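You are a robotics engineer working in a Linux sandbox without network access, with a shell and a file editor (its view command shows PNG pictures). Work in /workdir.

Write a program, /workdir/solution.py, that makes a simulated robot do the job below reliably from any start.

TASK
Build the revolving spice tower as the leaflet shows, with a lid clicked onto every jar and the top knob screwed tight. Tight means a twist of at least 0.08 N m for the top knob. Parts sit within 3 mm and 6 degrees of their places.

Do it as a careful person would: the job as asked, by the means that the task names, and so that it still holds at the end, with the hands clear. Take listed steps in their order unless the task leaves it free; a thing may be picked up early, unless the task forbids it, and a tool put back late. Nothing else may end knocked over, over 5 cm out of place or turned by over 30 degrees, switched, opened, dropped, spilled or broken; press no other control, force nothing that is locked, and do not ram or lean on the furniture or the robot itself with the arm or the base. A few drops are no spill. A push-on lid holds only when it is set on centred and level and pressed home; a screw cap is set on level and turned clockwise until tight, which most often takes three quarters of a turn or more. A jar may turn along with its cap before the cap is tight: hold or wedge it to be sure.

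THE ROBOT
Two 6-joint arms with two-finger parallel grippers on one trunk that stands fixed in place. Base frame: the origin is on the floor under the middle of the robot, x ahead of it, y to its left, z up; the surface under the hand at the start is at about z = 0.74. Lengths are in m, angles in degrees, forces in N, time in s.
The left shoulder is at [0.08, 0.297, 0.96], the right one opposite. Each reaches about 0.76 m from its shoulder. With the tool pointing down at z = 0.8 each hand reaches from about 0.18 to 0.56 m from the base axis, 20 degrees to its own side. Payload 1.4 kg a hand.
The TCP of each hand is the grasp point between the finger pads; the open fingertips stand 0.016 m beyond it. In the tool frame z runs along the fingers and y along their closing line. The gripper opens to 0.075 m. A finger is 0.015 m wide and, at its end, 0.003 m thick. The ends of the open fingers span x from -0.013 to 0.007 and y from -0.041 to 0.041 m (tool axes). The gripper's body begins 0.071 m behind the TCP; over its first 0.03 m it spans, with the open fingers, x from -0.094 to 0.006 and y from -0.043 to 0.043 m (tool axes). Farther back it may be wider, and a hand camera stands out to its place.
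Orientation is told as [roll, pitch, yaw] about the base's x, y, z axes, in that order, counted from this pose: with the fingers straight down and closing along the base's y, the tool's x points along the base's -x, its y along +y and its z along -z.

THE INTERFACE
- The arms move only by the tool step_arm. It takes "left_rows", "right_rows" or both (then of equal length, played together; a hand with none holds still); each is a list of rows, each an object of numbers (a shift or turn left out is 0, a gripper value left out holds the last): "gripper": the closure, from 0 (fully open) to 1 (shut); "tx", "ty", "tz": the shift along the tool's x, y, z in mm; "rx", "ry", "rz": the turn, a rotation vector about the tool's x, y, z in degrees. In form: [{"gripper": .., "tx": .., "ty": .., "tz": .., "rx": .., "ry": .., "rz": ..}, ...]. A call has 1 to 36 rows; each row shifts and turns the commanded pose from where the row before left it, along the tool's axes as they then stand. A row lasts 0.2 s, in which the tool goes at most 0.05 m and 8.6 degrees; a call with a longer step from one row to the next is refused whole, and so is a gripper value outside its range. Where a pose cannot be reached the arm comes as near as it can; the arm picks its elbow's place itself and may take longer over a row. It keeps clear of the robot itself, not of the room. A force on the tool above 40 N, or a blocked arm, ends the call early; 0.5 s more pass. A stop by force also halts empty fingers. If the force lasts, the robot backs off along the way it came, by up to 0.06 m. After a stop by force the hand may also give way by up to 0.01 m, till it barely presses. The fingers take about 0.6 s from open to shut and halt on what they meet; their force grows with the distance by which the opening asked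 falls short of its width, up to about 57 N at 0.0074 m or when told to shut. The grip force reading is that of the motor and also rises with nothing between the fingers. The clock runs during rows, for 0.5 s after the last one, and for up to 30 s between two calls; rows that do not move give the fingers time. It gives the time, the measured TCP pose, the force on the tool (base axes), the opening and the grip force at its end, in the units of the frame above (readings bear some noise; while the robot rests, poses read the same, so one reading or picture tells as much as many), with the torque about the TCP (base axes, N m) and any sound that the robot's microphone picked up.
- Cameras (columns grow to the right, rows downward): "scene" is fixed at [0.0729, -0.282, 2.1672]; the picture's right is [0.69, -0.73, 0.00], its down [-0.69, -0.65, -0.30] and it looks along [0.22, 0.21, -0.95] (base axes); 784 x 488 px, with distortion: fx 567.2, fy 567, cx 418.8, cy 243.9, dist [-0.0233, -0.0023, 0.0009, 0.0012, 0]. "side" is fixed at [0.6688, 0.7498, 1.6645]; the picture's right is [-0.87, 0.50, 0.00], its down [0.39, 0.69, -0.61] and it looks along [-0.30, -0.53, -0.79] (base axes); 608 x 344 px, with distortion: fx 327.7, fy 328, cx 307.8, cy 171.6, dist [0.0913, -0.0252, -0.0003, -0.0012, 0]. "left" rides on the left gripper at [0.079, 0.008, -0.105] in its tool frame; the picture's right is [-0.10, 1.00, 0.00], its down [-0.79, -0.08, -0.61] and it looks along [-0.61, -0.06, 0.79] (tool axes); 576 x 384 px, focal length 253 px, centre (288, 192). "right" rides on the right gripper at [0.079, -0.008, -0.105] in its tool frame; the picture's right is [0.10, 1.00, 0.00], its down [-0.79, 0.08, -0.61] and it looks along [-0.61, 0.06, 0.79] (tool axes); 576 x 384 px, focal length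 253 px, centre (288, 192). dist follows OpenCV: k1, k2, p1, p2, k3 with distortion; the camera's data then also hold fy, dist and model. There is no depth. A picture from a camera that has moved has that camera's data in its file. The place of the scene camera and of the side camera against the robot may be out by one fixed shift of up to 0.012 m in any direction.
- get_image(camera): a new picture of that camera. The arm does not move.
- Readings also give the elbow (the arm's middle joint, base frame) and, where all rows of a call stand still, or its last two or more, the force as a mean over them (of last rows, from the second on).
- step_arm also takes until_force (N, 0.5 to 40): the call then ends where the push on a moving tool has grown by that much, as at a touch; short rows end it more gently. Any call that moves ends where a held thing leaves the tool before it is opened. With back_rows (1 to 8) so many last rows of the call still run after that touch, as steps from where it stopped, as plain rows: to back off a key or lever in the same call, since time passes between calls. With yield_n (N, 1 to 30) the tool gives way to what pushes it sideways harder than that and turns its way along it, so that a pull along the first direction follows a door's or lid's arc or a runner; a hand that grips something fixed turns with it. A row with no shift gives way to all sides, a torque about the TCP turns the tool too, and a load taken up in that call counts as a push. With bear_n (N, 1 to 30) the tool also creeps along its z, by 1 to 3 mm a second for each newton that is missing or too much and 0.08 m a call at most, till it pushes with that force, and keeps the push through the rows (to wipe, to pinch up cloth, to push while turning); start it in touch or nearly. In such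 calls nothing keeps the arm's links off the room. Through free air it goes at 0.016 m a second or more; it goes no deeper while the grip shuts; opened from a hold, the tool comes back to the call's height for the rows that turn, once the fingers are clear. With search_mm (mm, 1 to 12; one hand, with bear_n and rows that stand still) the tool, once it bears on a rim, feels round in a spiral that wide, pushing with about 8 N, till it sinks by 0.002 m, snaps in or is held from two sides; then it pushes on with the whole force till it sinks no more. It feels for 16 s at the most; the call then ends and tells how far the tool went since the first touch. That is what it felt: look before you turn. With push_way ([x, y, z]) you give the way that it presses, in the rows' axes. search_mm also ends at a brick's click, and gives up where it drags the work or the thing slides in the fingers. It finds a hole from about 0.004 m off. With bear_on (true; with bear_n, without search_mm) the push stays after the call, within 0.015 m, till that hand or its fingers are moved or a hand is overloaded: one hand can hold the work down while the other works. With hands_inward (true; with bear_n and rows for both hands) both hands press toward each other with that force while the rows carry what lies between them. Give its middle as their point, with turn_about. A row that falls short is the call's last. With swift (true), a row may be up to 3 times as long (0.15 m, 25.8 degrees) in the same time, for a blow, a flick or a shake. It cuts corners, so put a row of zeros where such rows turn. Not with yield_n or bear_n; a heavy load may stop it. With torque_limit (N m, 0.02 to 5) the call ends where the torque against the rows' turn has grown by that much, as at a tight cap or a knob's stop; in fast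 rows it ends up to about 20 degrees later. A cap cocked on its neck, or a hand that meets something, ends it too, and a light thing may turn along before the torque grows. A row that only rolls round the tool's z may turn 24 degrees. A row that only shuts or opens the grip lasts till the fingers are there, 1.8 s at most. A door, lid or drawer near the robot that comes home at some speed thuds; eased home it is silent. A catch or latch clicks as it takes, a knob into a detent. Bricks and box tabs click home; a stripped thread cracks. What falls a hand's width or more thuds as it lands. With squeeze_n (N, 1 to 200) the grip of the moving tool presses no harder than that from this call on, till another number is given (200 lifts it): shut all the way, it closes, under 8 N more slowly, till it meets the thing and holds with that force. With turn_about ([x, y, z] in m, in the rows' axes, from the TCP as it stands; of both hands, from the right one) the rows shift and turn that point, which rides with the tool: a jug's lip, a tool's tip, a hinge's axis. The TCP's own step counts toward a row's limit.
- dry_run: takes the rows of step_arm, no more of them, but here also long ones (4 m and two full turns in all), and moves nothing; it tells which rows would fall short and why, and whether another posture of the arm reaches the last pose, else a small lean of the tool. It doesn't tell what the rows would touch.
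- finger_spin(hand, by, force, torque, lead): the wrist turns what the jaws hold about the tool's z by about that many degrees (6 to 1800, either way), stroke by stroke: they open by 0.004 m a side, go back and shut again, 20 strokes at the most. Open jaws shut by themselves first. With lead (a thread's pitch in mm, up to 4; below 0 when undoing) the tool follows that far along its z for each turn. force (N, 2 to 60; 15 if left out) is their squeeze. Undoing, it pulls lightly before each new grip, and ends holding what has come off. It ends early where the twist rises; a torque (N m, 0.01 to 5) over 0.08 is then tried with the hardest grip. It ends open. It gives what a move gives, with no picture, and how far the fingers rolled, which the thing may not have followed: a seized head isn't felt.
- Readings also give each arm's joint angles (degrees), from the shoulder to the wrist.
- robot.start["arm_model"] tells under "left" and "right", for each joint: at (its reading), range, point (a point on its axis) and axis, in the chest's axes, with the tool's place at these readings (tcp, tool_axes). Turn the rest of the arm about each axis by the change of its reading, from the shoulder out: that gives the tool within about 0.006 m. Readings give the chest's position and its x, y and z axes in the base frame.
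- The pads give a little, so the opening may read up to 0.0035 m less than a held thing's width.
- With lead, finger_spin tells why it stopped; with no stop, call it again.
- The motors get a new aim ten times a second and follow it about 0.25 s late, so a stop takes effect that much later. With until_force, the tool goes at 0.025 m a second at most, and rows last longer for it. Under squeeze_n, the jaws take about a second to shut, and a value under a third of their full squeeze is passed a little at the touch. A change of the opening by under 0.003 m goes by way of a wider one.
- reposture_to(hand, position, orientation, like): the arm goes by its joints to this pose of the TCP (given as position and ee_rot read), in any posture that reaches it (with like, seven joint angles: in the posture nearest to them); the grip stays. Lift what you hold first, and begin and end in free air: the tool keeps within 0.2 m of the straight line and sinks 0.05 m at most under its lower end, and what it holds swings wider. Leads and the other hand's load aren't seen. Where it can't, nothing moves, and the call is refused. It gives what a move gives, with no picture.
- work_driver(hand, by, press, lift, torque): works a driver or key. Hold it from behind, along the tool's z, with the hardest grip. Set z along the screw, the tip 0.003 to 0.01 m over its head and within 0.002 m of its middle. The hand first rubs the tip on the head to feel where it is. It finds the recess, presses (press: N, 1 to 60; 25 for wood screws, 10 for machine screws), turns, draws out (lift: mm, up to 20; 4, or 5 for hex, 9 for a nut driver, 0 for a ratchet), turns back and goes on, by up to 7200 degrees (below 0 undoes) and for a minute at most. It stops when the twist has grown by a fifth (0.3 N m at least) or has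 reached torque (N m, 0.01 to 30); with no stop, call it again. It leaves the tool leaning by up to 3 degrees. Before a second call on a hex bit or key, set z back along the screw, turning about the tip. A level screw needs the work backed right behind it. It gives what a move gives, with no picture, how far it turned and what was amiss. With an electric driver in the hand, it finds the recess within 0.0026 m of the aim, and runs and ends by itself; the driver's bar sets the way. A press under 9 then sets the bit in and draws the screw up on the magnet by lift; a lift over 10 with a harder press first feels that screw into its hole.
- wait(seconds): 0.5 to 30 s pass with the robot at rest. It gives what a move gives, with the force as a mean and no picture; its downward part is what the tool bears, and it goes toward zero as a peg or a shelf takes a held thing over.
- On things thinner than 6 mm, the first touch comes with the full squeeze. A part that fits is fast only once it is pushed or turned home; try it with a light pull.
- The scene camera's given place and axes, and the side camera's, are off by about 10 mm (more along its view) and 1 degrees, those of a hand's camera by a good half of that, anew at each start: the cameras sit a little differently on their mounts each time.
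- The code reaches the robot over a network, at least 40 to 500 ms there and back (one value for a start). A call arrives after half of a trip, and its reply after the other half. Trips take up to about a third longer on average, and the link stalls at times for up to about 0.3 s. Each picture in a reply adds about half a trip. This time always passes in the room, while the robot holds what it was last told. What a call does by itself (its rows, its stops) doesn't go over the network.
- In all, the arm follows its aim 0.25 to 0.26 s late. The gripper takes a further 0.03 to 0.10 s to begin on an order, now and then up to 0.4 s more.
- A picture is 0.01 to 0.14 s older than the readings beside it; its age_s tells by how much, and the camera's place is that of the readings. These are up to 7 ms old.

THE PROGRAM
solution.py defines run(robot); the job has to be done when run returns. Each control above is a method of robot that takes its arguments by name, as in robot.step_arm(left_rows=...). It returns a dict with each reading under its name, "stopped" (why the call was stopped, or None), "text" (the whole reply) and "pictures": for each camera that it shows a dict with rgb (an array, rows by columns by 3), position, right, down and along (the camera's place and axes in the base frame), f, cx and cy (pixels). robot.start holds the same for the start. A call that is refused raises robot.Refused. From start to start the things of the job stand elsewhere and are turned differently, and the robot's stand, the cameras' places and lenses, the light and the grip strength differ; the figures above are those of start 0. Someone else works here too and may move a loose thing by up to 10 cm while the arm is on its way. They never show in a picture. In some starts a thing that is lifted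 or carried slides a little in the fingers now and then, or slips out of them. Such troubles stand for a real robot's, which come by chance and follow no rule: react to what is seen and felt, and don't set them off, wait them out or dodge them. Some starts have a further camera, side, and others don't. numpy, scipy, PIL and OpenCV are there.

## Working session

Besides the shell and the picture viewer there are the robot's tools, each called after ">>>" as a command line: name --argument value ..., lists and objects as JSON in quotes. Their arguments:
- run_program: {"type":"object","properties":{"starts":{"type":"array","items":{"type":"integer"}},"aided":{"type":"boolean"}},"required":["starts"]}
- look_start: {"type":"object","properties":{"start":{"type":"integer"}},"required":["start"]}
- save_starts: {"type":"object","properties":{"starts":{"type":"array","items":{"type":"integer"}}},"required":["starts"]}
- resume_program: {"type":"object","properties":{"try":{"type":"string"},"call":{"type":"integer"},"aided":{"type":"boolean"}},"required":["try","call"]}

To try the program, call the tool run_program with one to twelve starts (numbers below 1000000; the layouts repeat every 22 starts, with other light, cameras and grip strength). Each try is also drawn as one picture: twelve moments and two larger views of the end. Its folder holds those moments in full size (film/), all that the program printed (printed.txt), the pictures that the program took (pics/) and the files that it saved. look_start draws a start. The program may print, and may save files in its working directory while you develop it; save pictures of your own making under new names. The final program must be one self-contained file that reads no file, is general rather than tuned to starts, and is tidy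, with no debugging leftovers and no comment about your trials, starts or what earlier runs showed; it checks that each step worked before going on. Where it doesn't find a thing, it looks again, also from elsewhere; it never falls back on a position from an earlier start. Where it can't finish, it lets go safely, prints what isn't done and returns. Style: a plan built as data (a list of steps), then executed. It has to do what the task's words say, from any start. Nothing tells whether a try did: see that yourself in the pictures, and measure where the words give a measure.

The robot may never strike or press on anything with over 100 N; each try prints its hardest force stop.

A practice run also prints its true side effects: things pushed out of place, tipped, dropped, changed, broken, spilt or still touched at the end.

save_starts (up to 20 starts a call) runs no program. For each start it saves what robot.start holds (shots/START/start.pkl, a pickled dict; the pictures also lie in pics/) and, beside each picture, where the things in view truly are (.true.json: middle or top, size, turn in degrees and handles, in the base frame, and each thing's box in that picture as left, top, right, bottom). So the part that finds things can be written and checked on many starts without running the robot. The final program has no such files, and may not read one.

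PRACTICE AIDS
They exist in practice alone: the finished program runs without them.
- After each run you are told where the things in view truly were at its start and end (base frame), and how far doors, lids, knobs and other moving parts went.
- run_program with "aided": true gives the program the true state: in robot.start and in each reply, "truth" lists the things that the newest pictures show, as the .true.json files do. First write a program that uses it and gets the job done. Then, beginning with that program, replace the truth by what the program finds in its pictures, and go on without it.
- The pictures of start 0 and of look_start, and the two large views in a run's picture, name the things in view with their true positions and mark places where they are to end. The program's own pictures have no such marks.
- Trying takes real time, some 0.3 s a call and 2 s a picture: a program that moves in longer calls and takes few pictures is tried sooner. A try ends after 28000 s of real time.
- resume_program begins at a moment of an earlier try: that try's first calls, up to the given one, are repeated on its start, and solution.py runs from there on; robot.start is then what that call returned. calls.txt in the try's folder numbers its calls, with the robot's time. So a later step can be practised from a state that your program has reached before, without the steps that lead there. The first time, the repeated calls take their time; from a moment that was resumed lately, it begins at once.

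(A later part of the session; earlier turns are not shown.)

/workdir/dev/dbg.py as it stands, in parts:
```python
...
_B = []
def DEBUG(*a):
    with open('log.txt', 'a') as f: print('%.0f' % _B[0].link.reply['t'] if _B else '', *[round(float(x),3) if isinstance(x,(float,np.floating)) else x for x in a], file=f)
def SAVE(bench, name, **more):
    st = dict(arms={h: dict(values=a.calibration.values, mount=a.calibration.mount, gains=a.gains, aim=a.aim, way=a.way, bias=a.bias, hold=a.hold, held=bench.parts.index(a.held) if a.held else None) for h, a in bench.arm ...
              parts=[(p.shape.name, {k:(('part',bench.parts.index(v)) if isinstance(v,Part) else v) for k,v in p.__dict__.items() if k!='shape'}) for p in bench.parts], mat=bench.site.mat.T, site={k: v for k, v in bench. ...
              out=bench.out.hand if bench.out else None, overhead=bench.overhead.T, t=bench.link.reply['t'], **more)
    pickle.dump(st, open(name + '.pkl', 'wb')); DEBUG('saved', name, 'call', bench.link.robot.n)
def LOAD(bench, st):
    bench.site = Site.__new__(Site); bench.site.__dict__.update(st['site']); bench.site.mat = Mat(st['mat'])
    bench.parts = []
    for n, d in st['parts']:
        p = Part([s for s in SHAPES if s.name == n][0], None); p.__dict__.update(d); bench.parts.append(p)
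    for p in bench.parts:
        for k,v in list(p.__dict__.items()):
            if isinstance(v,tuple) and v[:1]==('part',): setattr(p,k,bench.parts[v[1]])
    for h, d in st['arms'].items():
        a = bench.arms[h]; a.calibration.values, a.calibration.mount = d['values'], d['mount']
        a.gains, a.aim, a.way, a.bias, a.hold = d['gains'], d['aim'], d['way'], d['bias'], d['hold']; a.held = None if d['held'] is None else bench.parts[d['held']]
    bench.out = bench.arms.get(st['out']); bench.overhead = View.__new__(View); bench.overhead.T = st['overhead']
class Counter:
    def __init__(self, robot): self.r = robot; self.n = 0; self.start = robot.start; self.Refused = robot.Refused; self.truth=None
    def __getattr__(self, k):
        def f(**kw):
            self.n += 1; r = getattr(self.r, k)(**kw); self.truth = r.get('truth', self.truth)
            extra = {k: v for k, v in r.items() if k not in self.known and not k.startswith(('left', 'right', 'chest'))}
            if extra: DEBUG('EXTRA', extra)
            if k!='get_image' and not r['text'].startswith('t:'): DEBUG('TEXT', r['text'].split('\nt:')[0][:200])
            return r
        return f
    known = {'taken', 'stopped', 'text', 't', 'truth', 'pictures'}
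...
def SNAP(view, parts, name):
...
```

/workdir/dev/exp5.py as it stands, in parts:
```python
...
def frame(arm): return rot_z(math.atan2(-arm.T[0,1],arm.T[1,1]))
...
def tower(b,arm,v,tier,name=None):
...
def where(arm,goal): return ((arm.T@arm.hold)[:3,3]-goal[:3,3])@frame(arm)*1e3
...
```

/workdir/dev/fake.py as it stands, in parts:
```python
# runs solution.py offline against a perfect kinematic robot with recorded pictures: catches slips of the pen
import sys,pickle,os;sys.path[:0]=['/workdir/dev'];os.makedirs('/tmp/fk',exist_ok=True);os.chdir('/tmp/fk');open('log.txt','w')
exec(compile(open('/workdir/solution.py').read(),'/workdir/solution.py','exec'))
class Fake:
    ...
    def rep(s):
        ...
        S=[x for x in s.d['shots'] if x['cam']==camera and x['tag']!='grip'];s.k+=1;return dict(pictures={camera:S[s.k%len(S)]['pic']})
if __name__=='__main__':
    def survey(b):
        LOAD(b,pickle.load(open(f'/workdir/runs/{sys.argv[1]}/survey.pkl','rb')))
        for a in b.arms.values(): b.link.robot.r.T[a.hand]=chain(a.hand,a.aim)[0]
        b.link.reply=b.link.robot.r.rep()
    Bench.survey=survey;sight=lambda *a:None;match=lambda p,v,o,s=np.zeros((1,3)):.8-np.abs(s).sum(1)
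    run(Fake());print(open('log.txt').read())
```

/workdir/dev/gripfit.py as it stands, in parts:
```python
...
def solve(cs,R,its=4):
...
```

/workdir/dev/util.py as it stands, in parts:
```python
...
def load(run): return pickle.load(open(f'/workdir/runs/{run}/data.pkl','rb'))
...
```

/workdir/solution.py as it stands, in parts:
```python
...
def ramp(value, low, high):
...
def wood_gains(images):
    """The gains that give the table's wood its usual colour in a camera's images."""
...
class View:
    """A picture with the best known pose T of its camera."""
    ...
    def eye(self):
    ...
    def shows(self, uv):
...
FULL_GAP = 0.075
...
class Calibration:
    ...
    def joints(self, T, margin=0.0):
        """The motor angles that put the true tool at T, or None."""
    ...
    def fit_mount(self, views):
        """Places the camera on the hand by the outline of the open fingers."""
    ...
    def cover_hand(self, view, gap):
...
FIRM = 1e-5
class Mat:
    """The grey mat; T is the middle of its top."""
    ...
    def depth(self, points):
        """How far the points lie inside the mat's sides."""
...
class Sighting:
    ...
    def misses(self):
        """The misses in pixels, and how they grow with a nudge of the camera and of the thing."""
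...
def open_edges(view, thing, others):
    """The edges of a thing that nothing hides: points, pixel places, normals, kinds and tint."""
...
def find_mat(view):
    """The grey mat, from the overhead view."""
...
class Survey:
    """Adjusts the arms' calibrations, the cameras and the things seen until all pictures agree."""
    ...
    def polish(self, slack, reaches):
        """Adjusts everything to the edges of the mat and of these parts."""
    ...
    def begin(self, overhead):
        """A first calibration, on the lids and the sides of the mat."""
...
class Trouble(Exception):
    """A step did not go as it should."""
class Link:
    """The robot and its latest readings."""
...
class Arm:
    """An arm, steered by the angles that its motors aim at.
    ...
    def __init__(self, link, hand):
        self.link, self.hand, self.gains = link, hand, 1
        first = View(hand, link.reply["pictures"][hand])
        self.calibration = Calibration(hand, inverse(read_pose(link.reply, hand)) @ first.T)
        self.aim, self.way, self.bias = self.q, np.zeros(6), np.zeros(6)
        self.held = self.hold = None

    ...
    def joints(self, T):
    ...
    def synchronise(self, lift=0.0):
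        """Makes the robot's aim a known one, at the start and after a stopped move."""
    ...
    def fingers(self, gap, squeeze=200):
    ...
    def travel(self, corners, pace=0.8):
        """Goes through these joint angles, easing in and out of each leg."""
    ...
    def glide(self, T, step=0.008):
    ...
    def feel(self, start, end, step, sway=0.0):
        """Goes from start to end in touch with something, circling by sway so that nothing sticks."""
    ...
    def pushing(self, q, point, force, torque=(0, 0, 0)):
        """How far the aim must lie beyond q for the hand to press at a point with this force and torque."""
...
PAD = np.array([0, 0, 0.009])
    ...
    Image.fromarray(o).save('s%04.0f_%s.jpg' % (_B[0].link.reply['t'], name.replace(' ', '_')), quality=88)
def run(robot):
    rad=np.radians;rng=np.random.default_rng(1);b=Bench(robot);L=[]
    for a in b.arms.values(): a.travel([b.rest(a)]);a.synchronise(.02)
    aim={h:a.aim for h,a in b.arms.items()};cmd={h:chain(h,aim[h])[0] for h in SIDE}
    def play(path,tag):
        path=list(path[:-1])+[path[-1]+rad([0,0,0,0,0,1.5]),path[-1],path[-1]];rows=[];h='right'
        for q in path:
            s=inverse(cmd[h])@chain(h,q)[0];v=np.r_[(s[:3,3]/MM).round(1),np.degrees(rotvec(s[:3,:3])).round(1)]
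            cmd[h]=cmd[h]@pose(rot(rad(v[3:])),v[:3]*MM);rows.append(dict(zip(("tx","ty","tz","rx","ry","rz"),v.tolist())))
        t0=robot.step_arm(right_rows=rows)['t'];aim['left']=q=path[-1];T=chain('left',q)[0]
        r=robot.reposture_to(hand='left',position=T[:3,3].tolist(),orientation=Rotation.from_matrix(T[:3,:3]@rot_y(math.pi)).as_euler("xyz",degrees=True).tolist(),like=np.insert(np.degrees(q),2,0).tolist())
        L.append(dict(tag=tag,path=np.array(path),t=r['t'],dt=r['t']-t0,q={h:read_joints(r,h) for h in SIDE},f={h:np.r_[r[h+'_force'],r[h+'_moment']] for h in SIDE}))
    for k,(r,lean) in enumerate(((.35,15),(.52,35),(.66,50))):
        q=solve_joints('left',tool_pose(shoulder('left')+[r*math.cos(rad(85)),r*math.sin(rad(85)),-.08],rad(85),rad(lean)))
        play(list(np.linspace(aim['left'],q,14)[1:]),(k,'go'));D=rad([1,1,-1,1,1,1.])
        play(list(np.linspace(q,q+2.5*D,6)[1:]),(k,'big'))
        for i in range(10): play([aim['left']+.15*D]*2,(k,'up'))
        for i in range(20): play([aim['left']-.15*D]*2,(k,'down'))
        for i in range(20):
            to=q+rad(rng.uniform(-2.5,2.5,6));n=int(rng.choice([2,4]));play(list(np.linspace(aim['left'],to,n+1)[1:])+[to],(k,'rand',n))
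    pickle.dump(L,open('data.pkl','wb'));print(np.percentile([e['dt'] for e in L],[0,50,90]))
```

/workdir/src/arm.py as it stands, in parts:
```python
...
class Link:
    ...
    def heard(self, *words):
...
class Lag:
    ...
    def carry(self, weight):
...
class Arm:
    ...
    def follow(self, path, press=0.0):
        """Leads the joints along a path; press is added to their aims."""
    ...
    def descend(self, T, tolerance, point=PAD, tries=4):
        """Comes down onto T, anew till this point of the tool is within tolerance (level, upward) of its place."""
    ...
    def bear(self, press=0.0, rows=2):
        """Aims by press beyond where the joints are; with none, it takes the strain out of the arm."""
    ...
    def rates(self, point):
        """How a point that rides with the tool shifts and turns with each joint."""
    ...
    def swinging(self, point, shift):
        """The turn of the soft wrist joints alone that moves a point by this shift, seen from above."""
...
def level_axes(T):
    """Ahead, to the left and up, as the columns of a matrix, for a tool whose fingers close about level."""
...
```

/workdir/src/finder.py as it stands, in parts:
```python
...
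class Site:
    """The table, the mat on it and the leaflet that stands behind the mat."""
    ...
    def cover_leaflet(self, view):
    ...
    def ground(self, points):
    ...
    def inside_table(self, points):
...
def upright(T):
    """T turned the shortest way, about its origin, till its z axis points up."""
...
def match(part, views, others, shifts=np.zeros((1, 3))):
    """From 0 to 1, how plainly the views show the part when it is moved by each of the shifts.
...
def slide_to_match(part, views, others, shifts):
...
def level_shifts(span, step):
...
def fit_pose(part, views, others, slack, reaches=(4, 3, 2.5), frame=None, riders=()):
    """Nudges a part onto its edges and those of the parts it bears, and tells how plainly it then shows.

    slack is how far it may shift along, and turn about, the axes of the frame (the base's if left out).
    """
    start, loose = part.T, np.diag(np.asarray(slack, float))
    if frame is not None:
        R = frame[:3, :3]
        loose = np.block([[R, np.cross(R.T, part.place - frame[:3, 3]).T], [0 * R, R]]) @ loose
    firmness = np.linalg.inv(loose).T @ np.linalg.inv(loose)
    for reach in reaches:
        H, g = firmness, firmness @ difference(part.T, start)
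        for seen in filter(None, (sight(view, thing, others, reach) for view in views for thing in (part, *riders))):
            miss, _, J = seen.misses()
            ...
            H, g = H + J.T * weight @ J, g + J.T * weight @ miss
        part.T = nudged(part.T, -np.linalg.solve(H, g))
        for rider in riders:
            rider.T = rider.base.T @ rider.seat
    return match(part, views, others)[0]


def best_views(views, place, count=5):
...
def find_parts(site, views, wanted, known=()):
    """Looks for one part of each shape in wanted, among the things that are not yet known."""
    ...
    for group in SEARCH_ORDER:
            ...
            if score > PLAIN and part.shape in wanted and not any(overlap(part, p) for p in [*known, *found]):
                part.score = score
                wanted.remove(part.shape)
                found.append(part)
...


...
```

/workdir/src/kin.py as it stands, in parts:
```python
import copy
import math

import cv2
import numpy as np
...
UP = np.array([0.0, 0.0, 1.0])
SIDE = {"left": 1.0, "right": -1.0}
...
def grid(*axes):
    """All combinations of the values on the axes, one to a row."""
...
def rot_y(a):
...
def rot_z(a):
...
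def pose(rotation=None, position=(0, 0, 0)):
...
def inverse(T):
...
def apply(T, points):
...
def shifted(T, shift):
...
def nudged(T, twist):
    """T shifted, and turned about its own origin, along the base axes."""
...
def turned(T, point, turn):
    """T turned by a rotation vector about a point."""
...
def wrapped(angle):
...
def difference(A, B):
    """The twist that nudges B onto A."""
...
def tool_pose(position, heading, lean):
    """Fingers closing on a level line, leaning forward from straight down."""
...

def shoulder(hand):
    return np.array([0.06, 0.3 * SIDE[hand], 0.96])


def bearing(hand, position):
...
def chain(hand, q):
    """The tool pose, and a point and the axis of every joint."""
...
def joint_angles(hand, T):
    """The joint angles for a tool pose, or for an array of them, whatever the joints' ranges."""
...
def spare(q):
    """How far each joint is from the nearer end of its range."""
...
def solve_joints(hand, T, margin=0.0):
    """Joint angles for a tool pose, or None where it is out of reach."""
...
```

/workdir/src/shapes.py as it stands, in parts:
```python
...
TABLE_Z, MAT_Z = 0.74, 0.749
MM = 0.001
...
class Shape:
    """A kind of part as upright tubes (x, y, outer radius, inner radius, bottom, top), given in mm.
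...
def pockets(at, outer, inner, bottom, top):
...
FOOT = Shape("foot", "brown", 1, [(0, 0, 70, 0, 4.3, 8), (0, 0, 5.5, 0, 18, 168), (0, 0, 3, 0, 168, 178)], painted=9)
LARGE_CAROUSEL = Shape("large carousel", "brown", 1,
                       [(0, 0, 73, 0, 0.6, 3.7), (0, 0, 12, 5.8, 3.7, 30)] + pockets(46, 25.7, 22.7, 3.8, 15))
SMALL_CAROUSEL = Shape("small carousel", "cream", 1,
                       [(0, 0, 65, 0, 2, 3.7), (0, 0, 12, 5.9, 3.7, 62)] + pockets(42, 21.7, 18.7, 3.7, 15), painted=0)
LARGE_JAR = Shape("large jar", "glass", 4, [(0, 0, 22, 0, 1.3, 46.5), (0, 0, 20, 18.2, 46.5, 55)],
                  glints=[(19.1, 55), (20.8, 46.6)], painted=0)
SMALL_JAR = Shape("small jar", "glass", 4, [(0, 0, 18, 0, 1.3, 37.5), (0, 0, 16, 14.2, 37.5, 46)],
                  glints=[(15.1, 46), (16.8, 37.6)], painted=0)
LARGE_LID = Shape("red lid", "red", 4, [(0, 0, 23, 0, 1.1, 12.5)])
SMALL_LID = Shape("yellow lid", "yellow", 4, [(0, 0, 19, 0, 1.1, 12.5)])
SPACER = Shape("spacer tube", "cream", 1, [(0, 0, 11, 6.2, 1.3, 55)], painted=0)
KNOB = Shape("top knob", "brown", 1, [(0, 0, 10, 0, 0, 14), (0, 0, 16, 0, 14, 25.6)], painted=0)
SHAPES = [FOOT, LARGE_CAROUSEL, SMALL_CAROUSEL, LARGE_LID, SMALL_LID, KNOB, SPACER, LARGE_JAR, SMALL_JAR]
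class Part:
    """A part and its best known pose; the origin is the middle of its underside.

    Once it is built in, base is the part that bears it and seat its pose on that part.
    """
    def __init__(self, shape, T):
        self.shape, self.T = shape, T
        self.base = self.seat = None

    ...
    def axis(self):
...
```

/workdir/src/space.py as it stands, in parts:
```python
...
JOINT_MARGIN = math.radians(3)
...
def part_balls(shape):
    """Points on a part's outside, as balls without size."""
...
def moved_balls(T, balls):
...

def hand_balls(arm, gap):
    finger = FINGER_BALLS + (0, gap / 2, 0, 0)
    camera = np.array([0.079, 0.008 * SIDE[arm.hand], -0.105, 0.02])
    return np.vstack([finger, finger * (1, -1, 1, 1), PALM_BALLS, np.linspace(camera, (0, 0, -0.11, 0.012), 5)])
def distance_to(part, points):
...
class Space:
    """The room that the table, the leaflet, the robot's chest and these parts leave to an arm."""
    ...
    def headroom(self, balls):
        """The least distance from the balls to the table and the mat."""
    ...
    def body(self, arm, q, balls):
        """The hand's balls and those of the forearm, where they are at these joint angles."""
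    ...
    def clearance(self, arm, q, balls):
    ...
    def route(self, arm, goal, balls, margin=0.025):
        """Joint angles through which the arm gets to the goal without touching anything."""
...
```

```bash
cd /workdir; cat > src/grasps.py <<'E'

# ---------------------------------------------------------------- choosing grasps

FINGER_END = MM * np.array([(6, 0, 16), (-5, 0, 16), (-9, 0, 12)])
HAND_CORNERS = MM * np.array([(79, 0, -105, 19), (-94, 43, -64, 0), (-94, -43, -64, 0), (6, 43, -64, 0), (6, -43, -64, 0)])
SPIN_ANGLES = np.radians(np.arange(-180, 180, 7.5))
SPINS = np.array([pose(rot_z(angle)) for angle in SPIN_ANGLES])

# Where the pads may go on each part: how far off its axis, the height of the fingers' lowest point (below zero:
# counted from the top, with the part upside down) and the width, all in mm, and what speaks against it.
GRIPS = {
    LARGE_CAROUSEL: [(46, 5.5, 51.4, 0), (0, 17, 24, 1)],
    SMALL_CAROUSEL: [(0, 34, 24, 0), (0, 45, 24, 0.5)],
    LARGE_JAR: [(0, 22, 44, 0), (0, 33, 44, 0.5), (7, 45, 40, 4), (0, -22, 44, 0)],
    SMALL_JAR: [(0, 18, 36, 0), (0, 26, 36, 0.5), (6, 37, 32, 4), (0, -16, 36, 0)],
    LARGE_LID: [(0, 2.2, 46, 0), (6, 4.5, 46, 4), (0, -2.2, 46, 0)],
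    SMALL_LID: [(0, 2.2, 38, 0), (6, 4.5, 38, 4), (0, -2.2, 38, 0)],
    SPACER: [(0, 35, 22, 0), (0, 42, 22, 0.5), (0, 18, 22, 0)],
    KNOB: [(0, 11, 32, 0), (0, -2.2, 32, 0)],
}


class Grasp:
    """A way to hold a part: T is the tool's pose in the part's frame, with the fingers heading along x."""

    def __init__(self, T, width, cost=0.0):
        self.T, self.width, self.cost = pose(level_axes(T).T) @ T, width, cost


@functools.cache
def grasps(shape):
    found, part = [], Part(shape, np.eye(4))
    for (off, lowest, width, cost), lean in itertools.product(GRIPS[shape], np.radians(np.arange(-88, 89, 4))):
        R = tool_pose((0, 0, 0), 0, lean)[:3, :3]
        T = pose(R, (-off * MM - (R @ PAD)[0], 0, abs(lowest) * MM - (FINGER_END @ R[2]).min()))
        if lowest < 0:
            T = pose(rot_y(math.pi), UP * shape.height) @ T
        balls = moved_balls(T, hand_balls("left", (width + 10) * MM))
        if (distance_to(part, balls[:, :3]) - balls[:, 3]).min() > 0.001:
            found.append(Grasp(T, width * MM, cost + abs(lean) / 2))
    return found


def strain(arm, poses):
    """How awkward tool poses are: a swung or rolled wrist, a straight elbow, joints near their ends."""
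    values = arm.calibration.values
    q = joint_angles(arm.hand, inverse(arm.calibration.seat(values)) @ poses)
    left = np.minimum(spare(q), spare(q - values[:6]))
    cost = ((q[..., 4] - math.pi / 2) ** 2 + 0.3 * q[..., 5] ** 2 + ramp(q[..., 2], 1.3, 0.4) ** 2
            + 2 * (ramp(left, 0.35, 0) ** 2).sum(-1))
    lowest = poses[..., 2, 3] + (poses[..., 2, :3] @ HAND_CORNERS[:, :3].T - HAND_CORNERS[:, 3]).min(-1)
    return np.where((left.min(-1) > JOINT_MARGIN) & (lowest > TABLE_Z), cost, np.inf)


class Reach:
    """How an arm gets to a part's place: the tool's pose T there, the pose above it, the fingers' opening."""

    def __init__(self, stop, grasp, spin, gap):
        self.arm, self.grasp, self.gap = stop.arm, grasp, gap
        self.place = stop.place @ spin
        self.T, *_, self.above = stop.tool_poses(spin, grasp.T)


class Stop:
    """A pose in which a part is taken up or put down, and how easily an arm gets there.

    costs has a row for each grasp and a column for each spin of it about the part's axis. way lists the
    part's poses from there on out, each as a rise and a change in the part's own frame.
    """

    def __init__(self, arm, space, place, options, way, extra=0.0):
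        self.arm, self.space, self.place, self.grasps, self.way, self.gaps = arm, space, place, options, way, {}
        poses = self.tool_poses(SPINS, np.array([grasp.T for grasp in options])[:, None])
        askew = np.abs(poses[0, ..., 2, 1])
        self.costs = strain(arm, poses).max(0) + np.where(askew < 0.5, 12 * askew ** 2, np.inf) + extra

    def tool_poses(self, spin, grasp):
        return np.array([shifted(self.place, UP * rise) @ spin @ change @ grasp for rise, change in self.way])

    def room(self, poses, gap):
        balls, room = hand_balls(self.arm.hand, gap), 0.012
        for start, end in zip(poses, poses[1:]):
            twist = difference(end, start)
            for share in np.linspace(0, 1, 2 + int(np.linalg.norm(twist[:3]) / 0.025)):
                q = self.arm.calibration.joints(nudged(start, share * twist))
                if q is None or self.space.headroom(body := self.space.body(self.arm, q, balls)) < 0.0005:
                    return 0
                if (room := self.space.room(body, room)) < 0.0018:
                    return 0
        return room

    def confirm(self, row):
        """Checks a grasp's easiest spins for room till one stays the easiest; tells if nothing changed."""
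        before, grasp, costs = len(self.gaps), self.grasps[row], self.costs[row]
        while np.isfinite(costs.min()) and (row, column := costs.argmin()) not in self.gaps:
            poses, choices = self.tool_poses(SPINS[column], grasp.T), [(np.inf, 0)]
            for play, cost in ((0.01, 0.4), (0.018, 0)):
                gap = min(grasp.width + play, FULL_GAP)
                if not (room := self.room(poses, gap)):
                    break
                choices.append((cost + 2 * ramp(room, 0.012, 0) ** 2, gap))
            cost, self.gaps[row, column] = min(choices)
            costs[column] += cost
        return len(self.gaps) == before

    def reach(self, row=0):
        self.confirm(row)
        column = self.costs[row].argmin()
        if np.isinf(self.costs[row, column]):
            return None
        return Reach(self, self.grasps[row], SPINS[column], self.gaps[row, column])


def straight_up(shape):
    return [(0, np.eye(4)), (0.03 + shape.height / 2, np.eye(4))]


def cheapest_carries(stops):
    """The cost and the (take, put) reaches that bring a part from the first place to the last, or None.

    stops has a row for each place and a column for each arm; the part may rest at the places between.
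    """
    options = stops[0][0].grasps
    fees = np.tile([1.2 + grasp.cost / 2 for grasp in options], len(stops[0]))
    while True:
        links = np.array([np.concatenate([stop.costs.min(1) for stop in row]) for row in stops]) + fees
        graph = np.zeros((sum(links.shape),) * 2)
        graph[:len(stops), len(stops):] = np.where(np.isinf(links), 0, links)
        costs, onward = dijkstra(graph, directed=False, indices=len(stops) - 1, return_predecessors=True)
        if np.isinf(costs[0]):
            return None
        visits, place = [], 0
        while (hold := onward[place]) >= 0:
            arm, row = divmod(hold - len(stops), len(options))
            visits += [(stops[place][arm], row), (stops[place := onward[hold]][arm], row)]
        if all([stop.confirm(row) for stop, row in visits]):
            reaches = [stop.reach(row) for stop, row in visits]
            return costs[0], list(zip(reaches[::2], reaches[1::2]))


def viewpoint(arm, space, target, turn=0.0, height=0.23):
    """Joint angles from which the hand's camera looks down at a place as steeply as it can, or None."""
    balls = hand_balls(arm.hand, FULL_GAP)
    for lean in np.radians(np.arange(-5, 61, 5)):
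        for share in (1, 0.5, 0):
            T = tool_pose((0, 0, target[2] + height), bearing(arm.hand, target) + share * turn, lean)
            camera = T @ arm.calibration.mount
            ray = camera[:3, :3] @ (0, -0.4, 1)
            T = shifted(T, target - camera[:3, 3] - ray * (target[2] - camera[2, 3]) / ray[2])
            q = arm.calibration.joints(T, 2 * JOINT_MARGIN)
            if q is not None and space.clearance(arm, q, balls) > 0.025:
                return q
    return None
E
python3 - <<'E'
def sub(f,*pairs):
    s=open(f).read()
    for a,b in pairs:
        assert a in s,(f,a); s=s.replace(a,b)
    open(f,'w').write(s)
open('dev/ed.py','w').write('''def sub(f,*pairs):
    f=f if '/' in f else '/workdir/src/'+f+'.py';s=open(f).read()
    for a,b in pairs:
        assert s.count(a)==1,(f,s.count(a),a); s=s.replace(a,b)
    open(f,'w').write(s)
def span(f,a,b,new):
    f=f if '/' in f else '/workdir/src/'+f+'.py';s=open(f).read();assert s.count(a)==1,(f,s.count(a),a);i=s.index(a);j=s.index(b,i+1) if b else len(s)
    open(f,'w').write(s[:i]+new+s[j:])
''')
sub('src/kin.py',('import copy\n','import copy\nimport functools\nimport itertools\n'))
sub('src/space.py',('def hand_balls(arm, gap)','def hand_balls(hand, gap)'),('0.008 * SIDE[arm.hand]','0.008 * SIDE[hand]'))
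sub('src/shapes.py',('Once it is built in, base is the part that bears it and seat its pose on that part.','Once it is built in, seat is its pose on the tower\'s foot.'),('self.base = self.seat = None','self.seat = None'))
sub('src/finder.py',('''        part.T = nudged(part.T, -np.linalg.solve(H, g))
        for rider in riders:
            rider.T = rider.base.T @ rider.seat
''','''        change = nudged(part.T, -np.linalg.solve(H, g)) @ inverse(part.T)
        for thing in (part, *riders):
            thing.T = change @ thing.T
'''),('                part.score = score\n',''))
E
cat > src/bench.py <<'E'

# ---------------------------------------------------------------- the bench and what lies on it

# Places to look at: ahead of the mat's middle, to the arm's own side, and the turn of the view in degrees.
SURVEY = ((-0.18, 0.46, 20), (0.02, 0.48, -20), (0.2, 0.38, 10), (0.12, 0.18, -20),
          (-0.02, 0.25, 25), (-0.19, 0.27, -20), (-0.19, 0.06, 15), (0.02, 0.0, 0))
TOWER_ROOM = Shape("room for the tower", "brown", 0, [(0, 0, 130, 0, 0, 180)])
FAINT = 0.36


class Bench:
    """The two arms, and what they know of the things before them."""

    def __init__(self, robot):
        self.link = Link(robot)
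        self.arms = {hand: Arm(self.link, hand) for hand in SIDE}
        self.parts, self.traces = [], []
        self.site = self.overhead = self.out = None

    def space(self, *without):
        return Space(self.site, [part for part in self.parts if part not in without])

    def loose(self, shape=None):
        held = [arm.held for arm in self.arms.values()]
        return [part for part in self.parts if part.seat is None and part not in held and shape in (None, part.shape)]

    def missing(self):
        return [shape for shape in SHAPES for _ in range(shape.count - sum(p.shape is shape for p in self.parts))]

    def forget(self, part):
        """Gives a part up as lost, and notes where to look for it first."""
        DEBUG("FORGET", part.shape.name, part.place)
        self.parts.remove(part)
        self.traces.append(part.place)

    @staticmethod
    def rest(arm):
        side = SIDE[arm.hand]
        return solve_joints(arm.hand, tool_pose((0.12, 0.56 * side, 1.0), math.radians(75) * side, math.radians(10)))

    def go(self, arm, q, space=None):
        """Takes an arm, with what it holds, to these joint angles; the other one makes way first."""
        if self.out not in (None, arm):
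            self.park()
        self.out = arm
        balls = hand_balls(arm.hand, arm.gap)
        if arm.held:
            balls = np.vstack([balls, moved_balls(arm.hold, part_balls(arm.held.shape))])
        arm.travel((space or self.space(arm.held)).route(arm, q, balls))

    def park(self, space=None):
        if self.out:
            self.go(self.out, self.rest(self.out), space)
            self.out.synchronise()
            self.out = None

    def look(self, arm):
        view = arm.look()
        arm.calibration.cover_hand(view, arm.gap)
        if arm.held:
            arm.held.T = arm.T @ arm.hold
        return view

    def look_down(self):
        picture = self.link.picture("scene")
        view = View("scene", picture, wood_gains([np.float32(picture["rgb"])]))
        view.T = (self.overhead or view).T
        return view

    def tour(self, arm, space, sights):
        """The hand's views of these places, each given with the turn from which it is seen."""
        views = []
        for place, turn in sights:
            if (q := viewpoint(arm, space, place, math.radians(turn) * SIDE[arm.hand])) is not None:
                self.go(arm, q, space)
                views.append(arm.look())
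        return views

    @staticmethod
    def round_trip(arm, mat):
        return [(apply(mat.T, (ahead, aside * SIDE[arm.hand], 0)), turn) for ahead, aside, turn in SURVEY]

    def survey(self):
        """Looks the bench over from both hands, calibrates the arms on what they see and finds the parts."""
        for arm in self.arms.values():
            arm.follow(np.linspace(arm.q, self.rest(arm), 20)[1:])
            arm.synchronise(0.02)
        overhead = self.look_down()
        mat = find_mat(overhead)
        if mat is None:
            raise Trouble("the mat is not to be seen")
        space, views = Space(Site(overhead, mat), [Part(TOWER_ROOM, mat.T)]), [overhead]
        for arm in self.arms.values():
            own = self.tour(arm, space, self.round_trip(arm, mat))
            self.park(space)
            arm.gains = wood_gains([view.image for view in own])
            arm.calibration.fit_mount(own)
            for view in own:
                view.image *= arm.gains
                view.T = arm.calibration.tool(view.q, view.drive) @ arm.calibration.mount
                arm.calibration.cover_hand(view, FULL_GAP)
            views += own
        survey = Survey(views, {hand: arm.calibration for hand, arm in self.arms.items()}, mat)
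        survey.begin(overhead)
        self.site, self.overhead = Site(overhead, mat), overhead
        for view in views:
            self.site.cover_leaflet(view)
        self.parts = find_parts(self.site, views, self.missing())
        S = survey.polish({part: self.site.slack(part) for part in self.parts}, (4, 3, 2.5))
        DEBUG("survey", len(views), len(self.parts), np.median(np.abs(np.concatenate([s.misses()[0] for s in S]))))

    def search(self):
        """Looks again for the missing parts: about where they were last seen or, failing that, all over."""
        views, traces, self.traces = [], self.traces, []
        for arm in sorted(self.arms.values(), key=lambda arm: arm is not self.out):
            sights = [(np.r_[place[:2] + shift, MAT_Z], turn) for place in traces if place[1] * SIDE[arm.hand] > 0
                      for shift, turn in (((0.03, 0), 30), ((-0.07, 0), 0), ((0.03, 0), -30))]
            if sights or not traces:
                arm.fingers(FULL_GAP)
                for view in self.tour(arm, self.space(), sights or self.round_trip(arm, self.site.mat)):
                    arm.calibration.cover_hand(view, FULL_GAP)
                    views.append(view)
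        self.park()
        views.append(self.look_down())
        for view in views:
            self.site.cover_leaflet(view)
        KEEP(self, views)
        for part in self.loose():
            near = [view for view in best_views(views, part.middle) if np.linalg.norm(view.eye - part.middle) < 0.45]
            if len(near) > 1 and match(part, near, self.parts, level_shifts(0.003, MM)).max() < FAINT:
                DEBUG("not confirmed", part.shape.name, part.place)
                self.parts.remove(part)
        found = find_parts(self.site, views, self.missing(), self.parts)
        self.parts += found
        DEBUG("search", len(views), [(p.shape.name, p.place.round(3).tolist(), p.axis.round(2).tolist()) for p in found], [s.name for s in self.missing()])

    def see_loose(self, view, part):
        """Corrects a part's pose by a close view, or gives the part up where the view does not show it."""
        spin = 0.05 if len(part.shape.pockets) or abs(part.axis[2]) < 0.7 else FIRM
        slack, expected = (0.003, 0.003, 0.0005, FIRM, FIRM, spin), part.T
        slide_to_match(part, [view], self.parts, level_shifts(0.006, MM))
        score = fit_pose(part, [view], self.parts, slack)
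        DEBUG("hover", part.shape.name, score, difference(part.T, expected)[:3] * 1e3)
        if score < 0.6: SNAP(view, [part], "hover")
        if score < FAINT:
            part.T = expected
            self.forget(part)
            raise Trouble(f"the {part.shape.name} is no longer where it was")

    def see_held(self, arm):
        """Measures how the held part sits in the fingers; it may have slid or swung between them."""
        view, part = self.look(arm), arm.held
        pads, others = arm.T @ pose(None, PAD), self.space(part).parts
        guesses = [Part(part.shape, turned(part.T, pads[:3, 3], pads[:3, 1] * swing))
                   for swing in np.radians(np.arange(-18, 19, 3))]
        line = np.arange(-12, 13) * MM
        scores = [slide_to_match(guess, [view], others, grid(line, [0], line) @ pads[:3, :3].T) for guess in guesses]
        guesses = [Part(part.shape, part.T), guesses[np.argmax(scores)]]
        kept, slid = (fit_pose(guess, [view], others, (0.002, 0.0005, 0.002, 0.01, 0.1, 0.01), (5, 3, 2.5), pads)
                      for guess in guesses)
        d = [difference(g.T, part.T).reshape(2, 3) @ level_axes(pads) * [[1e3], [57.3]] for g in guesses]
        part.T = guesses[int(slid > kept + 0.06)].T
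        DEBUG("held", kept, d[0].ravel().round(1), *([slid, d[1].ravel().round(1)] if slid > kept + .03 else []))
        if slid > kept + .06: SNAP(view, [part], "slid")
        arm.hold = inverse(arm.T) @ part.T
        return view

    def free_spots(self, part, count):
        """Level places, well apart, where there is most room to put a part down."""
        mat, space = self.site.mat, self.space(part)
        spots = apply(mat.T, grid(np.arange(-0.27, 0.13, 0.02), np.arange(-0.5, 0.51, 0.02), [0]))
        spots[:, 2] = self.site.ground(spots)
        size = max(part.shape.radius, part.shape.height / 2)
        spots = spots[(np.abs(mat.depth(spots)) > size + 0.02) & (self.site.inside_table(spots) > size + 0.05)]
        room = np.min([np.linalg.norm((spots - middle)[:, :2], axis=1) - min(extent, 0.08)
                       for middle, extent in zip(space.middles, space.sizes)], 0) - size
        liking = np.minimum(room, 0.07) + 0.01 * (spots[:, 2] == MAT_Z) - 0.03 * np.hypot(spots[:, 0] - 0.4, spots[:, 1] / 2)
        chosen = []
        for spot in spots[room > 0.012][np.argsort(-liking[room > 0.012])]:
            if len(chosen) < count and all(np.linalg.norm(spot - other) > 0.07 for other in chosen):
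                chosen.append(spot)
        return chosen
E
cat > src/tower.py <<'E'

# ---------------------------------------------------------------- the tower

POCKET_FLOOR, POCKET_DEPTH, LID_DEPTH = 0.004, 0.011, 0.0105
ROD_SHOULDER, ROD_TOP = 0.168, 0.178
ROD_SEATS = {LARGE_CAROUSEL: 0.018, SPACER: 0.048, SMALL_CAROUSEL: 0.103, KNOB: ROD_SHOULDER}
JARS = {LARGE_LID: LARGE_JAR, SMALL_LID: SMALL_JAR}


class Tower:
    """What is built so far, taken as one body that turns with its top carousel."""

    def __init__(self, bench):
        self.bench = bench

    def built(self, *shapes):
        return [part for part in self.bench.parts if part.seat is not None and (not shapes or part.shape in shapes)]

    @property
    def foot(self):
        return self.built(FOOT)[0]

    @property
    def tier(self):
        return max(self.built(FOOT, LARGE_CAROUSEL, SMALL_CAROUSEL), key=lambda part: part.seat[2, 3])

    @property
    def riders(self):
        """The jars and lids of the top carousel."""
        floor = self.tier.seat[2, 3]
        return [part for part in self.built(*JARS, *JARS.values()) if part.seat[2, 3] > floor]

    def stand(self, T):
        for part in self.built():
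            part.T = T @ part.seat

    def add(self, part, seat):
        """Books a part as built in; a carousel keeps the turn that it has."""
        spin = upright(inverse(self.foot.T) @ part.T)[:3, :3] if len(part.shape.pockets) else seat[:3, :3]
        part.seat = pose(spin, seat[:3, 3])
        self.stand(self.foot.T)

    def free_seats(self, shape):
        """The poses on the foot where such a part is still wanted; off the rod, x points to the rod."""
        if shape in ROD_SEATS:
            return [pose(None, UP * ROD_SEATS[shape])]
        if shape in JARS:
            seats = [shifted(jar.seat, UP * (jar.shape.height - LID_DEPTH)) for jar in self.built(JARS[shape])]
        else:
            seats = [self.tier.seat @ pose(rot_z(math.atan2(-y, -x)), (x, y, POCKET_FLOOR))
                     for x, y in self.tier.shape.pockets[:, :2]]
        return [seat for seat in seats if all(np.abs(seat - part.seat)[:3, 3].max() > 0.01 for part in self.built(shape))]

    def angle(self, place, arm):
        """The angle about the rod from where an arm's shoulder is to a place."""
        x, y, _ = place - self.foot.place
        return wrapped(math.atan2(-y, -x) - bearing(arm.hand, self.foot.place))

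    def nearest_seat(self, shape, arm):
        """The free seat that faces an arm most, and the turn of the carousel that it still needs, if any."""
        turn, seat = min(((-self.angle(apply(self.foot.T, seat[:3, 3]), arm), seat) for seat in self.free_seats(shape)),
                         key=lambda option: abs(option[0]))
        return seat, turn if self.riders and shape not in ROD_SEATS and abs(turn) > math.radians(20) else 0.0

    def likeness(self, view):
        parts = [self.tier, *self.riders]
        weights = [math.sqrt(len(open_edges(view, part, self.bench.parts)[0]) + 1) for part in parts]
        return np.average([match(part, [view], self.bench.parts)[0] for part in parts], weights=weights)

    def see(self, view):
        """Corrects the tower's place and turn by a view, and tells how plainly it shows."""
        foot, before = self.foot, self.foot.T
        level = pose(upright(foot.T)[:3, :3], (*self.tier.place[:2], self.bench.site.ground(foot.place)))
        if self.tier is foot:
            slide_to_match(foot, [view], self.bench.parts, level_shifts(0.01, MM))
        else:
            def likeness_at(T):
                self.stand(T)
                return self.likeness(view)

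            self.stand(max((level @ pose(rot_z(turn)) for turn in np.radians(np.arange(-20, 21, 4))), key=likeness_at))
        fit_pose(foot, [view], self.bench.parts, (0.003, 0.003, 0.001, 0.004, 0.004, FIRM if self.tier is foot else 0.1),
                 (7, 5, 4, 3, 2.5), self.tier.T, [part for part in (self.tier, *self.riders) if part is not foot])
        self.stand(foot.T)
        score = self.likeness(view)
        DEBUG("tower", score, (difference(foot.T, before) * [1e3, 1e3, 1e3, 57.3, 57.3, 57.3]).round(1))
        return score

    def sweeps(self, arm, turn):
        """Ways for the shut fingertips to push the carousel round by a jar: tool poses, from above to above."""
        way, middle = math.copysign(1, turn), self.foot.place
        facing = bearing(arm.hand, middle)
        for jar in (part for part in self.riders if part.shape not in JARS):
            out = np.linalg.norm(jar.seat[:2, 3])
            tip, apart = out + 0.009, jar.shape.radius + 0.006
            touching = math.acos((tip ** 2 + out ** 2 - apart ** 2) / (2 * tip * out))
            angles = self.angle(jar.place, arm) + np.linspace(-way * math.pi / 4, turn - way * touching, 6 + int(abs(turn) / 0.12))
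            height = jar.place[2] + jar.shape.height - 0.02 - middle[2]
            for lean, share in grid(np.radians(np.arange(25, 56, 5)), (0.4, 0.6, 0.8)):
                if np.abs(angles).max() * (1 - share) < 0.65:
                    poses = [tool_pose(middle + rot_z(facing + angle) @ (-tip, 0, height), facing + share * angle, lean)
                             @ pose(None, (0, 0, -0.016)) for angle in angles]
                    yield np.array([shifted(poses[0], UP * 0.05), *poses, shifted(poses[-2], UP * 0.05)])

    def revolve(self, turn):
        """Pushes the top carousel round by this angle, or by as much of it as one sweep can."""
        bench = self.bench
        for limit in np.radians([110, 60, 35]):
            swing = float(np.clip(turn, -limit, limit))
            options = [(strain(arm, poses).max() + 0.6 * (arm is not bench.out), arm, poses)
                       for arm in bench.arms.values() for poses in self.sweeps(arm, swing)]
            for cost, arm, poses in sorted((o for o in options if np.isfinite(o[0])), key=lambda option: option[0]):
                balls, path = hand_balls(arm.hand, 0), [arm.joints(T) for T in poses]
                if (min(bench.space().clearance(arm, q, balls) for q in path[:2]) > 0.004
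                        and min(bench.space(*self.riders).clearance(arm, q, balls) for q in path) > 0.008):
                    DEBUG("revolve", arm.hand, math.degrees(swing), cost)
                    bench.go(arm, path[0])
                    arm.fingers(0)
                    arm.glide(poses[1])
                    arm.follow(path[2:-1] + path[-3:-2])
                    self.stand(self.foot.T @ pose(rot_z(swing)))
                    arm.glide(poses[-1])
                    arm.fingers(FULL_GAP)
                    self.see(view := bench.look(arm))
                    SNAP(view, [self.tier, *self.riders], "revolved")
                    return
        raise Trouble("no arm can turn the carousel")
E
cat > src/handling.py <<'E'

# ---------------------------------------------------------------- taking parts up and putting them down

WEIGHTS = {LARGE_CAROUSEL: 0.9, SMALL_CAROUSEL: 0.8, LARGE_JAR: 0.4, SMALL_JAR: 0.3}


def pick(bench, part, reach):
    """Takes a part up, after a look that it is still there."""
    arm, expected = reach.arm, part.T
    bench.go(arm, arm.joints(reach.above))
    arm.fingers(reach.gap)
    bench.see_loose(bench.look(arm), part)
    T = part.T @ inverse(expected) @ reach.T
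    arm.descend(T, (0.003, 0.002))
    arm.hold = inverse(arm.T) @ part.T
    arm.hold[1, 3] = (inverse(T) @ part.T)[1, 3]
    arm.fingers(0)
    arm.held, arm.width = part, reach.grasp.width
    DEBUG("grip", arm.gap * 1e3, arm.width * 1e3)
    if not holds(arm):
        arm.fingers(reach.gap)
        arm.glide(reach.above)
        lose(bench, arm)
        raise Trouble(f"the fingers missed the {part.shape.name}")
    arm.lag.carry(WEIGHTS.get(part.shape, 0.1))
    arm.glide(reach.above)


def holds(arm):
    return -0.0055 < arm.gap - arm.width < 0.004


def lose(bench, arm):
    bench.forget(arm.held)
    arm.held = None
    arm.lag.carry(0)


def let_go(reach):
    """Opens the fingers without a jerk and draws them off upward."""
    arm = reach.arm
    arm.lag.carry(0)
    arm.bear()
    arm.held.T, arm.held = arm.T @ arm.hold, None
    arm.fingers(reach.gap)
    arm.glide(shifted(arm.T, (reach.above - reach.T)[:3, 3]), 0.01)


def present_grasp(arm):
    return [Grasp(inverse(arm.hold), arm.width)]


def put_down(bench, reach):
    """Rests the held part on the bench."""
    arm, part = reach.arm, reach.arm.held
    bench.go(arm, arm.joints(reach.above))
    bench.see_held(arm)
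    T = reach.place @ present_grasp(arm)[0].T
    arm.descend(shifted(T, UP * 0.004), (0.005, 0.004))
    arm.feel(arm.T, shifted(T, -UP * 0.0015), 0.002)
    let_go(reach)
    shift = (part.middle - Part(part.shape, reach.place).middle) * (1, 1, 0)
    spin = upright(inverse(reach.place) @ part.T)[:3, :3]
    part.T = shifted(reach.place @ pose(spin), shift)
    bench.see_loose(bench.look(arm), part)


def resting_poses(bench, part, lying):
    """Poses in which a part may wait on the bench: standing and, if asked, on its side."""
    spots, shape = bench.free_spots(part, 14), part.shape
    poses = [pose(None, spot) for spot in spots]
    if lying:
        turns = [rot_z(angle) @ rot_y(math.pi / 2) for angle in np.radians(np.arange(0, 360, 30))]
        poses += [pose(R, spot + UP * shape.radius - R[:, 2] * shape.height / 2) for spot in spots[:8] for R in turns]
    return poses


def put_aside(bench, arm):
    """Rests the held part wherever that is easiest."""
    part = arm.held
    for lying in (False, True):
        stops = [Stop(arm, bench.space(part), place, present_grasp(arm), straight_up(part.shape))
                 for place in resting_poses(bench, part, lying)]
        for stop in sorted(stops, key=lambda stop: stop.costs.min()):
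            if reach := stop.reach():
                return put_down(bench, reach)
    raise Trouble(f"there is no place to put the {part.shape.name} down")


def berth(tower, arm, part, way, options, may_turn):
    """The seat on the tower that is next for a part, as the carousel will stand by then, and the stop there."""
    seat, turn = tower.nearest_seat(part.shape, arm)
    foot = tower.foot.T @ pose(rot_z(turn * may_turn))
    space = Space(tower.bench.site, [other for other in tower.bench.loose() if other is not part]
                  + [Part(other.shape, foot @ other.seat) for other in tower.built()])
    return seat, Stop(arm, space, foot @ seat, options, way, 0 if part.shape in ROD_SEATS else 3 * SPIN_ANGLES ** 2)


def plan_carries(tower, part, way, with_rests):
    bench, options = tower.bench, grasps(part.shape)
    space, up = bench.space(part), straight_up(part.shape)
    by_pocket = np.array([abs(grasp.T[0, 3]) > 0.03 for grasp in options])
    off_pocket = np.where(np.outer(by_pocket, np.abs(np.sin(2 * SPIN_ANGLES)) > 0.01), np.inf, 0)
    places = resting_poses(bench, part, part.axis[2] < 0.7) if with_rests else []
    stops = [[Stop(arm, space, part.T, options, up, off_pocket),
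              *(Stop(arm, space, place, options, up, 1.0 - place[2, 2]) for place in places),
              berth(tower, arm, part, way, options, True)[1]] for arm in bench.arms.values()]
    return cheapest_carries(list(zip(*stops)))


def fetch(tower, shape, way):
    """Gets a part into a hand that can build it in, putting it down in between where one grasp will not do."""
    bench = tower.bench
    for _ in range(12):
        if not bench.loose(shape):
            bench.search()
        if not bench.loose(shape):
            raise Trouble(f"a {shape.name} is not to be seen")
        for with_rests in (False, True):
            plans = [(*plan, part) for part in bench.loose(shape) if (plan := plan_carries(tower, part, way, with_rests))]
            if plans and min(plan[0] for plan in plans) < 7:
                break
        if not plans:
            draw_near(bench, bench.loose(shape))
            continue
        cost, carries, part = min(plans, key=lambda plan: plan[0] + 0.5 * (plan[1][0][0].arm is not bench.out))
        DEBUG("plan", shape.name, part.place, part.axis, cost, [(a.arm.hand, LEAN(a.grasp.T), LEAN(a.T), LEAN(b.T)) for a, b in carries])
        take, put = carries[0]
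        if len(carries) > 1:
            pick(bench, part, take)
            put_down(bench, put)
        elif turn := tower.nearest_seat(shape, take.arm)[1]:
            tower.revolve(turn)
        else:
            pick(bench, part, take)
            return take.arm
    raise Trouble(f"no {shape.name} can be brought into a hand")


def draw_near(bench, parts):
    raise Trouble(f"a {parts[0].shape.name} is out of reach")
E
cat > src/job.py <<'E'

# ---------------------------------------------------------------- fitting parts together

HOOK_TILT, HOOK_AHEAD = math.radians(12), 0.006


class Fitting:
    """A held part above its seat. Places are told from the seat: ahead of the hand, to its left, and up."""

    def __init__(self, tower, arm, way):
        self.tower, self.bench, self.arm, self.part = tower, tower.bench, arm, arm.held
        self.seat, stop = berth(tower, arm, self.part, way, present_grasp(arm), False)
        self.reach = stop.reach()
        if self.reach is None:
            put_aside(self.bench, arm)
            raise Trouble(f"the {self.part.shape.name} cannot be built in as it is held")
        self.frame = inverse(tower.foot.T) @ self.reach.place
        self.bench.go(arm, arm.joints(self.reach.above))
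        self.look()

    def look(self):
        view = self.bench.see_held(self.arm)
        score = self.tower.see(view)
        SNAP(view, [self.tower.tier, *self.tower.riders, self.part], "above " + self.part.shape.name)
        if score < FAINT:
            raise Trouble("the tower is not where it was")

    def tool(self, ahead=0.0, up=0.0, tilt=0.0, left=0.0):
        return self.tower.foot.T @ self.frame @ pose(rot_y(-tilt), (ahead, left, up)) @ present_grasp(self.arm)[0].T

    @property
    def point(self):
        return apply(self.arm.T, self.arm.hold[:3, 3])

    @property
    def place(self):
        return apply(inverse(self.tower.foot.T @ self.frame), self.point)

    def withdraw(self, up):
        self.arm.bear()
        self.arm.feel(self.arm.T, shifted(self.arm.T, UP * (up - self.place[2])), 0.005)

    def hook(self, depth, tilt):
        """Dips the tilted part's low edge behind the rim and draws it back till it catches and so centres.

        Gives the press that keeps it there, or None where it did not catch.
        """
        arm = self.arm
        seat = self.tower.foot.T @ self.frame
        arm.glide(self.tool(HOOK_AHEAD, depth + 0.022, tilt))
        slope = arm.rates(self.point)[2] @ arm.swinging(self.point, seat[:3, 0])
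        arm.descend(self.tool(HOOK_AHEAD, depth + 0.001 + slope * HOOK_AHEAD, tilt), (0.004, 0.0025), arm.hold[:3, 3])
        log = [round(slope, 2), (self.place - UP * depth) * 1e3]
        for _ in range(2):
            arm.bear(arm.swinging(self.point, apply(seat, (-0.008, 0, 0)) - self.point), 5)
            ahead, left, up = self.place - UP * depth
            log.append((self.place - UP * depth) * 1e3)
            if ahead < 0.002:
                break
        DEBUG("hook", *log)
        if -0.0035 < ahead < 0.003:
            return arm.swinging(self.point, -0.005 * seat[:3, 0])
        return None

    def finish(self):
        let_go(self.reach)
        self.tower.add(self.part, self.seat)
        view = self.bench.look(self.arm)
        self.tower.see(view)
        probe = Part(self.part.shape, self.part.T)
        score = fit_pose(probe, [view], self.bench.space(self.part).parts, (0.001, 0.001, 0.005, 0.1, 0.1, FIRM), (6, 4, 3, 2.5))
        DEBUG("placed", self.part.shape.name, score, (difference(probe.T, self.part.T) * [1e3, 1e3, 1e3, 57.3, 57.3, 57.3]).round(1))
        SNAP(view, [probe], "placed " + self.part.shape.name)


def insert(fitting):
    """Stands a jar in its pocket."""
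    arm = fitting.arm
    for _ in range(4):
        press = fitting.hook(POCKET_DEPTH, HOOK_TILT)
        if press is not None:
            arm.follow(arm.line(arm.T, fitting.tool(up=0.005), 0.002), press)
            DEBUG("in", fitting.place * 1e3)
            if fitting.place[2] < POCKET_DEPTH - 0.002 and np.linalg.norm(fitting.place[:2]) < 0.003:
                arm.feel(arm.T, shifted(arm.T, -UP * (fitting.place[2] + 0.001)), 0.0012, 0.0007)
                DEBUG("down", fitting.place * 1e3)
                if fitting.place[2] < 0.005:
                    return
        fitting.withdraw(POCKET_DEPTH + 0.03)
        fitting.look()
    raise Trouble(f"the {fitting.part.shape.name} does not go into its pocket")


def click_on(fitting):
    """Sets a lid on its jar and presses till it clicks."""
    arm, link = fitting.arm, fitting.bench.link
    link.sounds.clear()
    for _ in range(4):
        press = fitting.hook(LID_DEPTH, -HOOK_TILT)
        if press is not None:
            arm.follow(arm.line(arm.T, fitting.tool(up=LID_DEPTH - 0.005), 0.002), press)
            DEBUG("on", fitting.place * 1e3, link.sounds)
            for force in (6, 12, 18, 24):
                if link.heard("snap", "click") or np.linalg.norm(fitting.place[:2]) > 0.004:
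                    break
                arm.bear(arm.pushing(fitting.point, -UP * force), 3)
                DEBUG("press", force, fitting.place * 1e3, link.sounds)
        if link.heard("snap", "click"):
            return
        fitting.withdraw(LID_DEPTH + 0.03)
        fitting.look()
    raise Trouble(f"the {fitting.part.shape.name} does not click on")


def thread(fitting):
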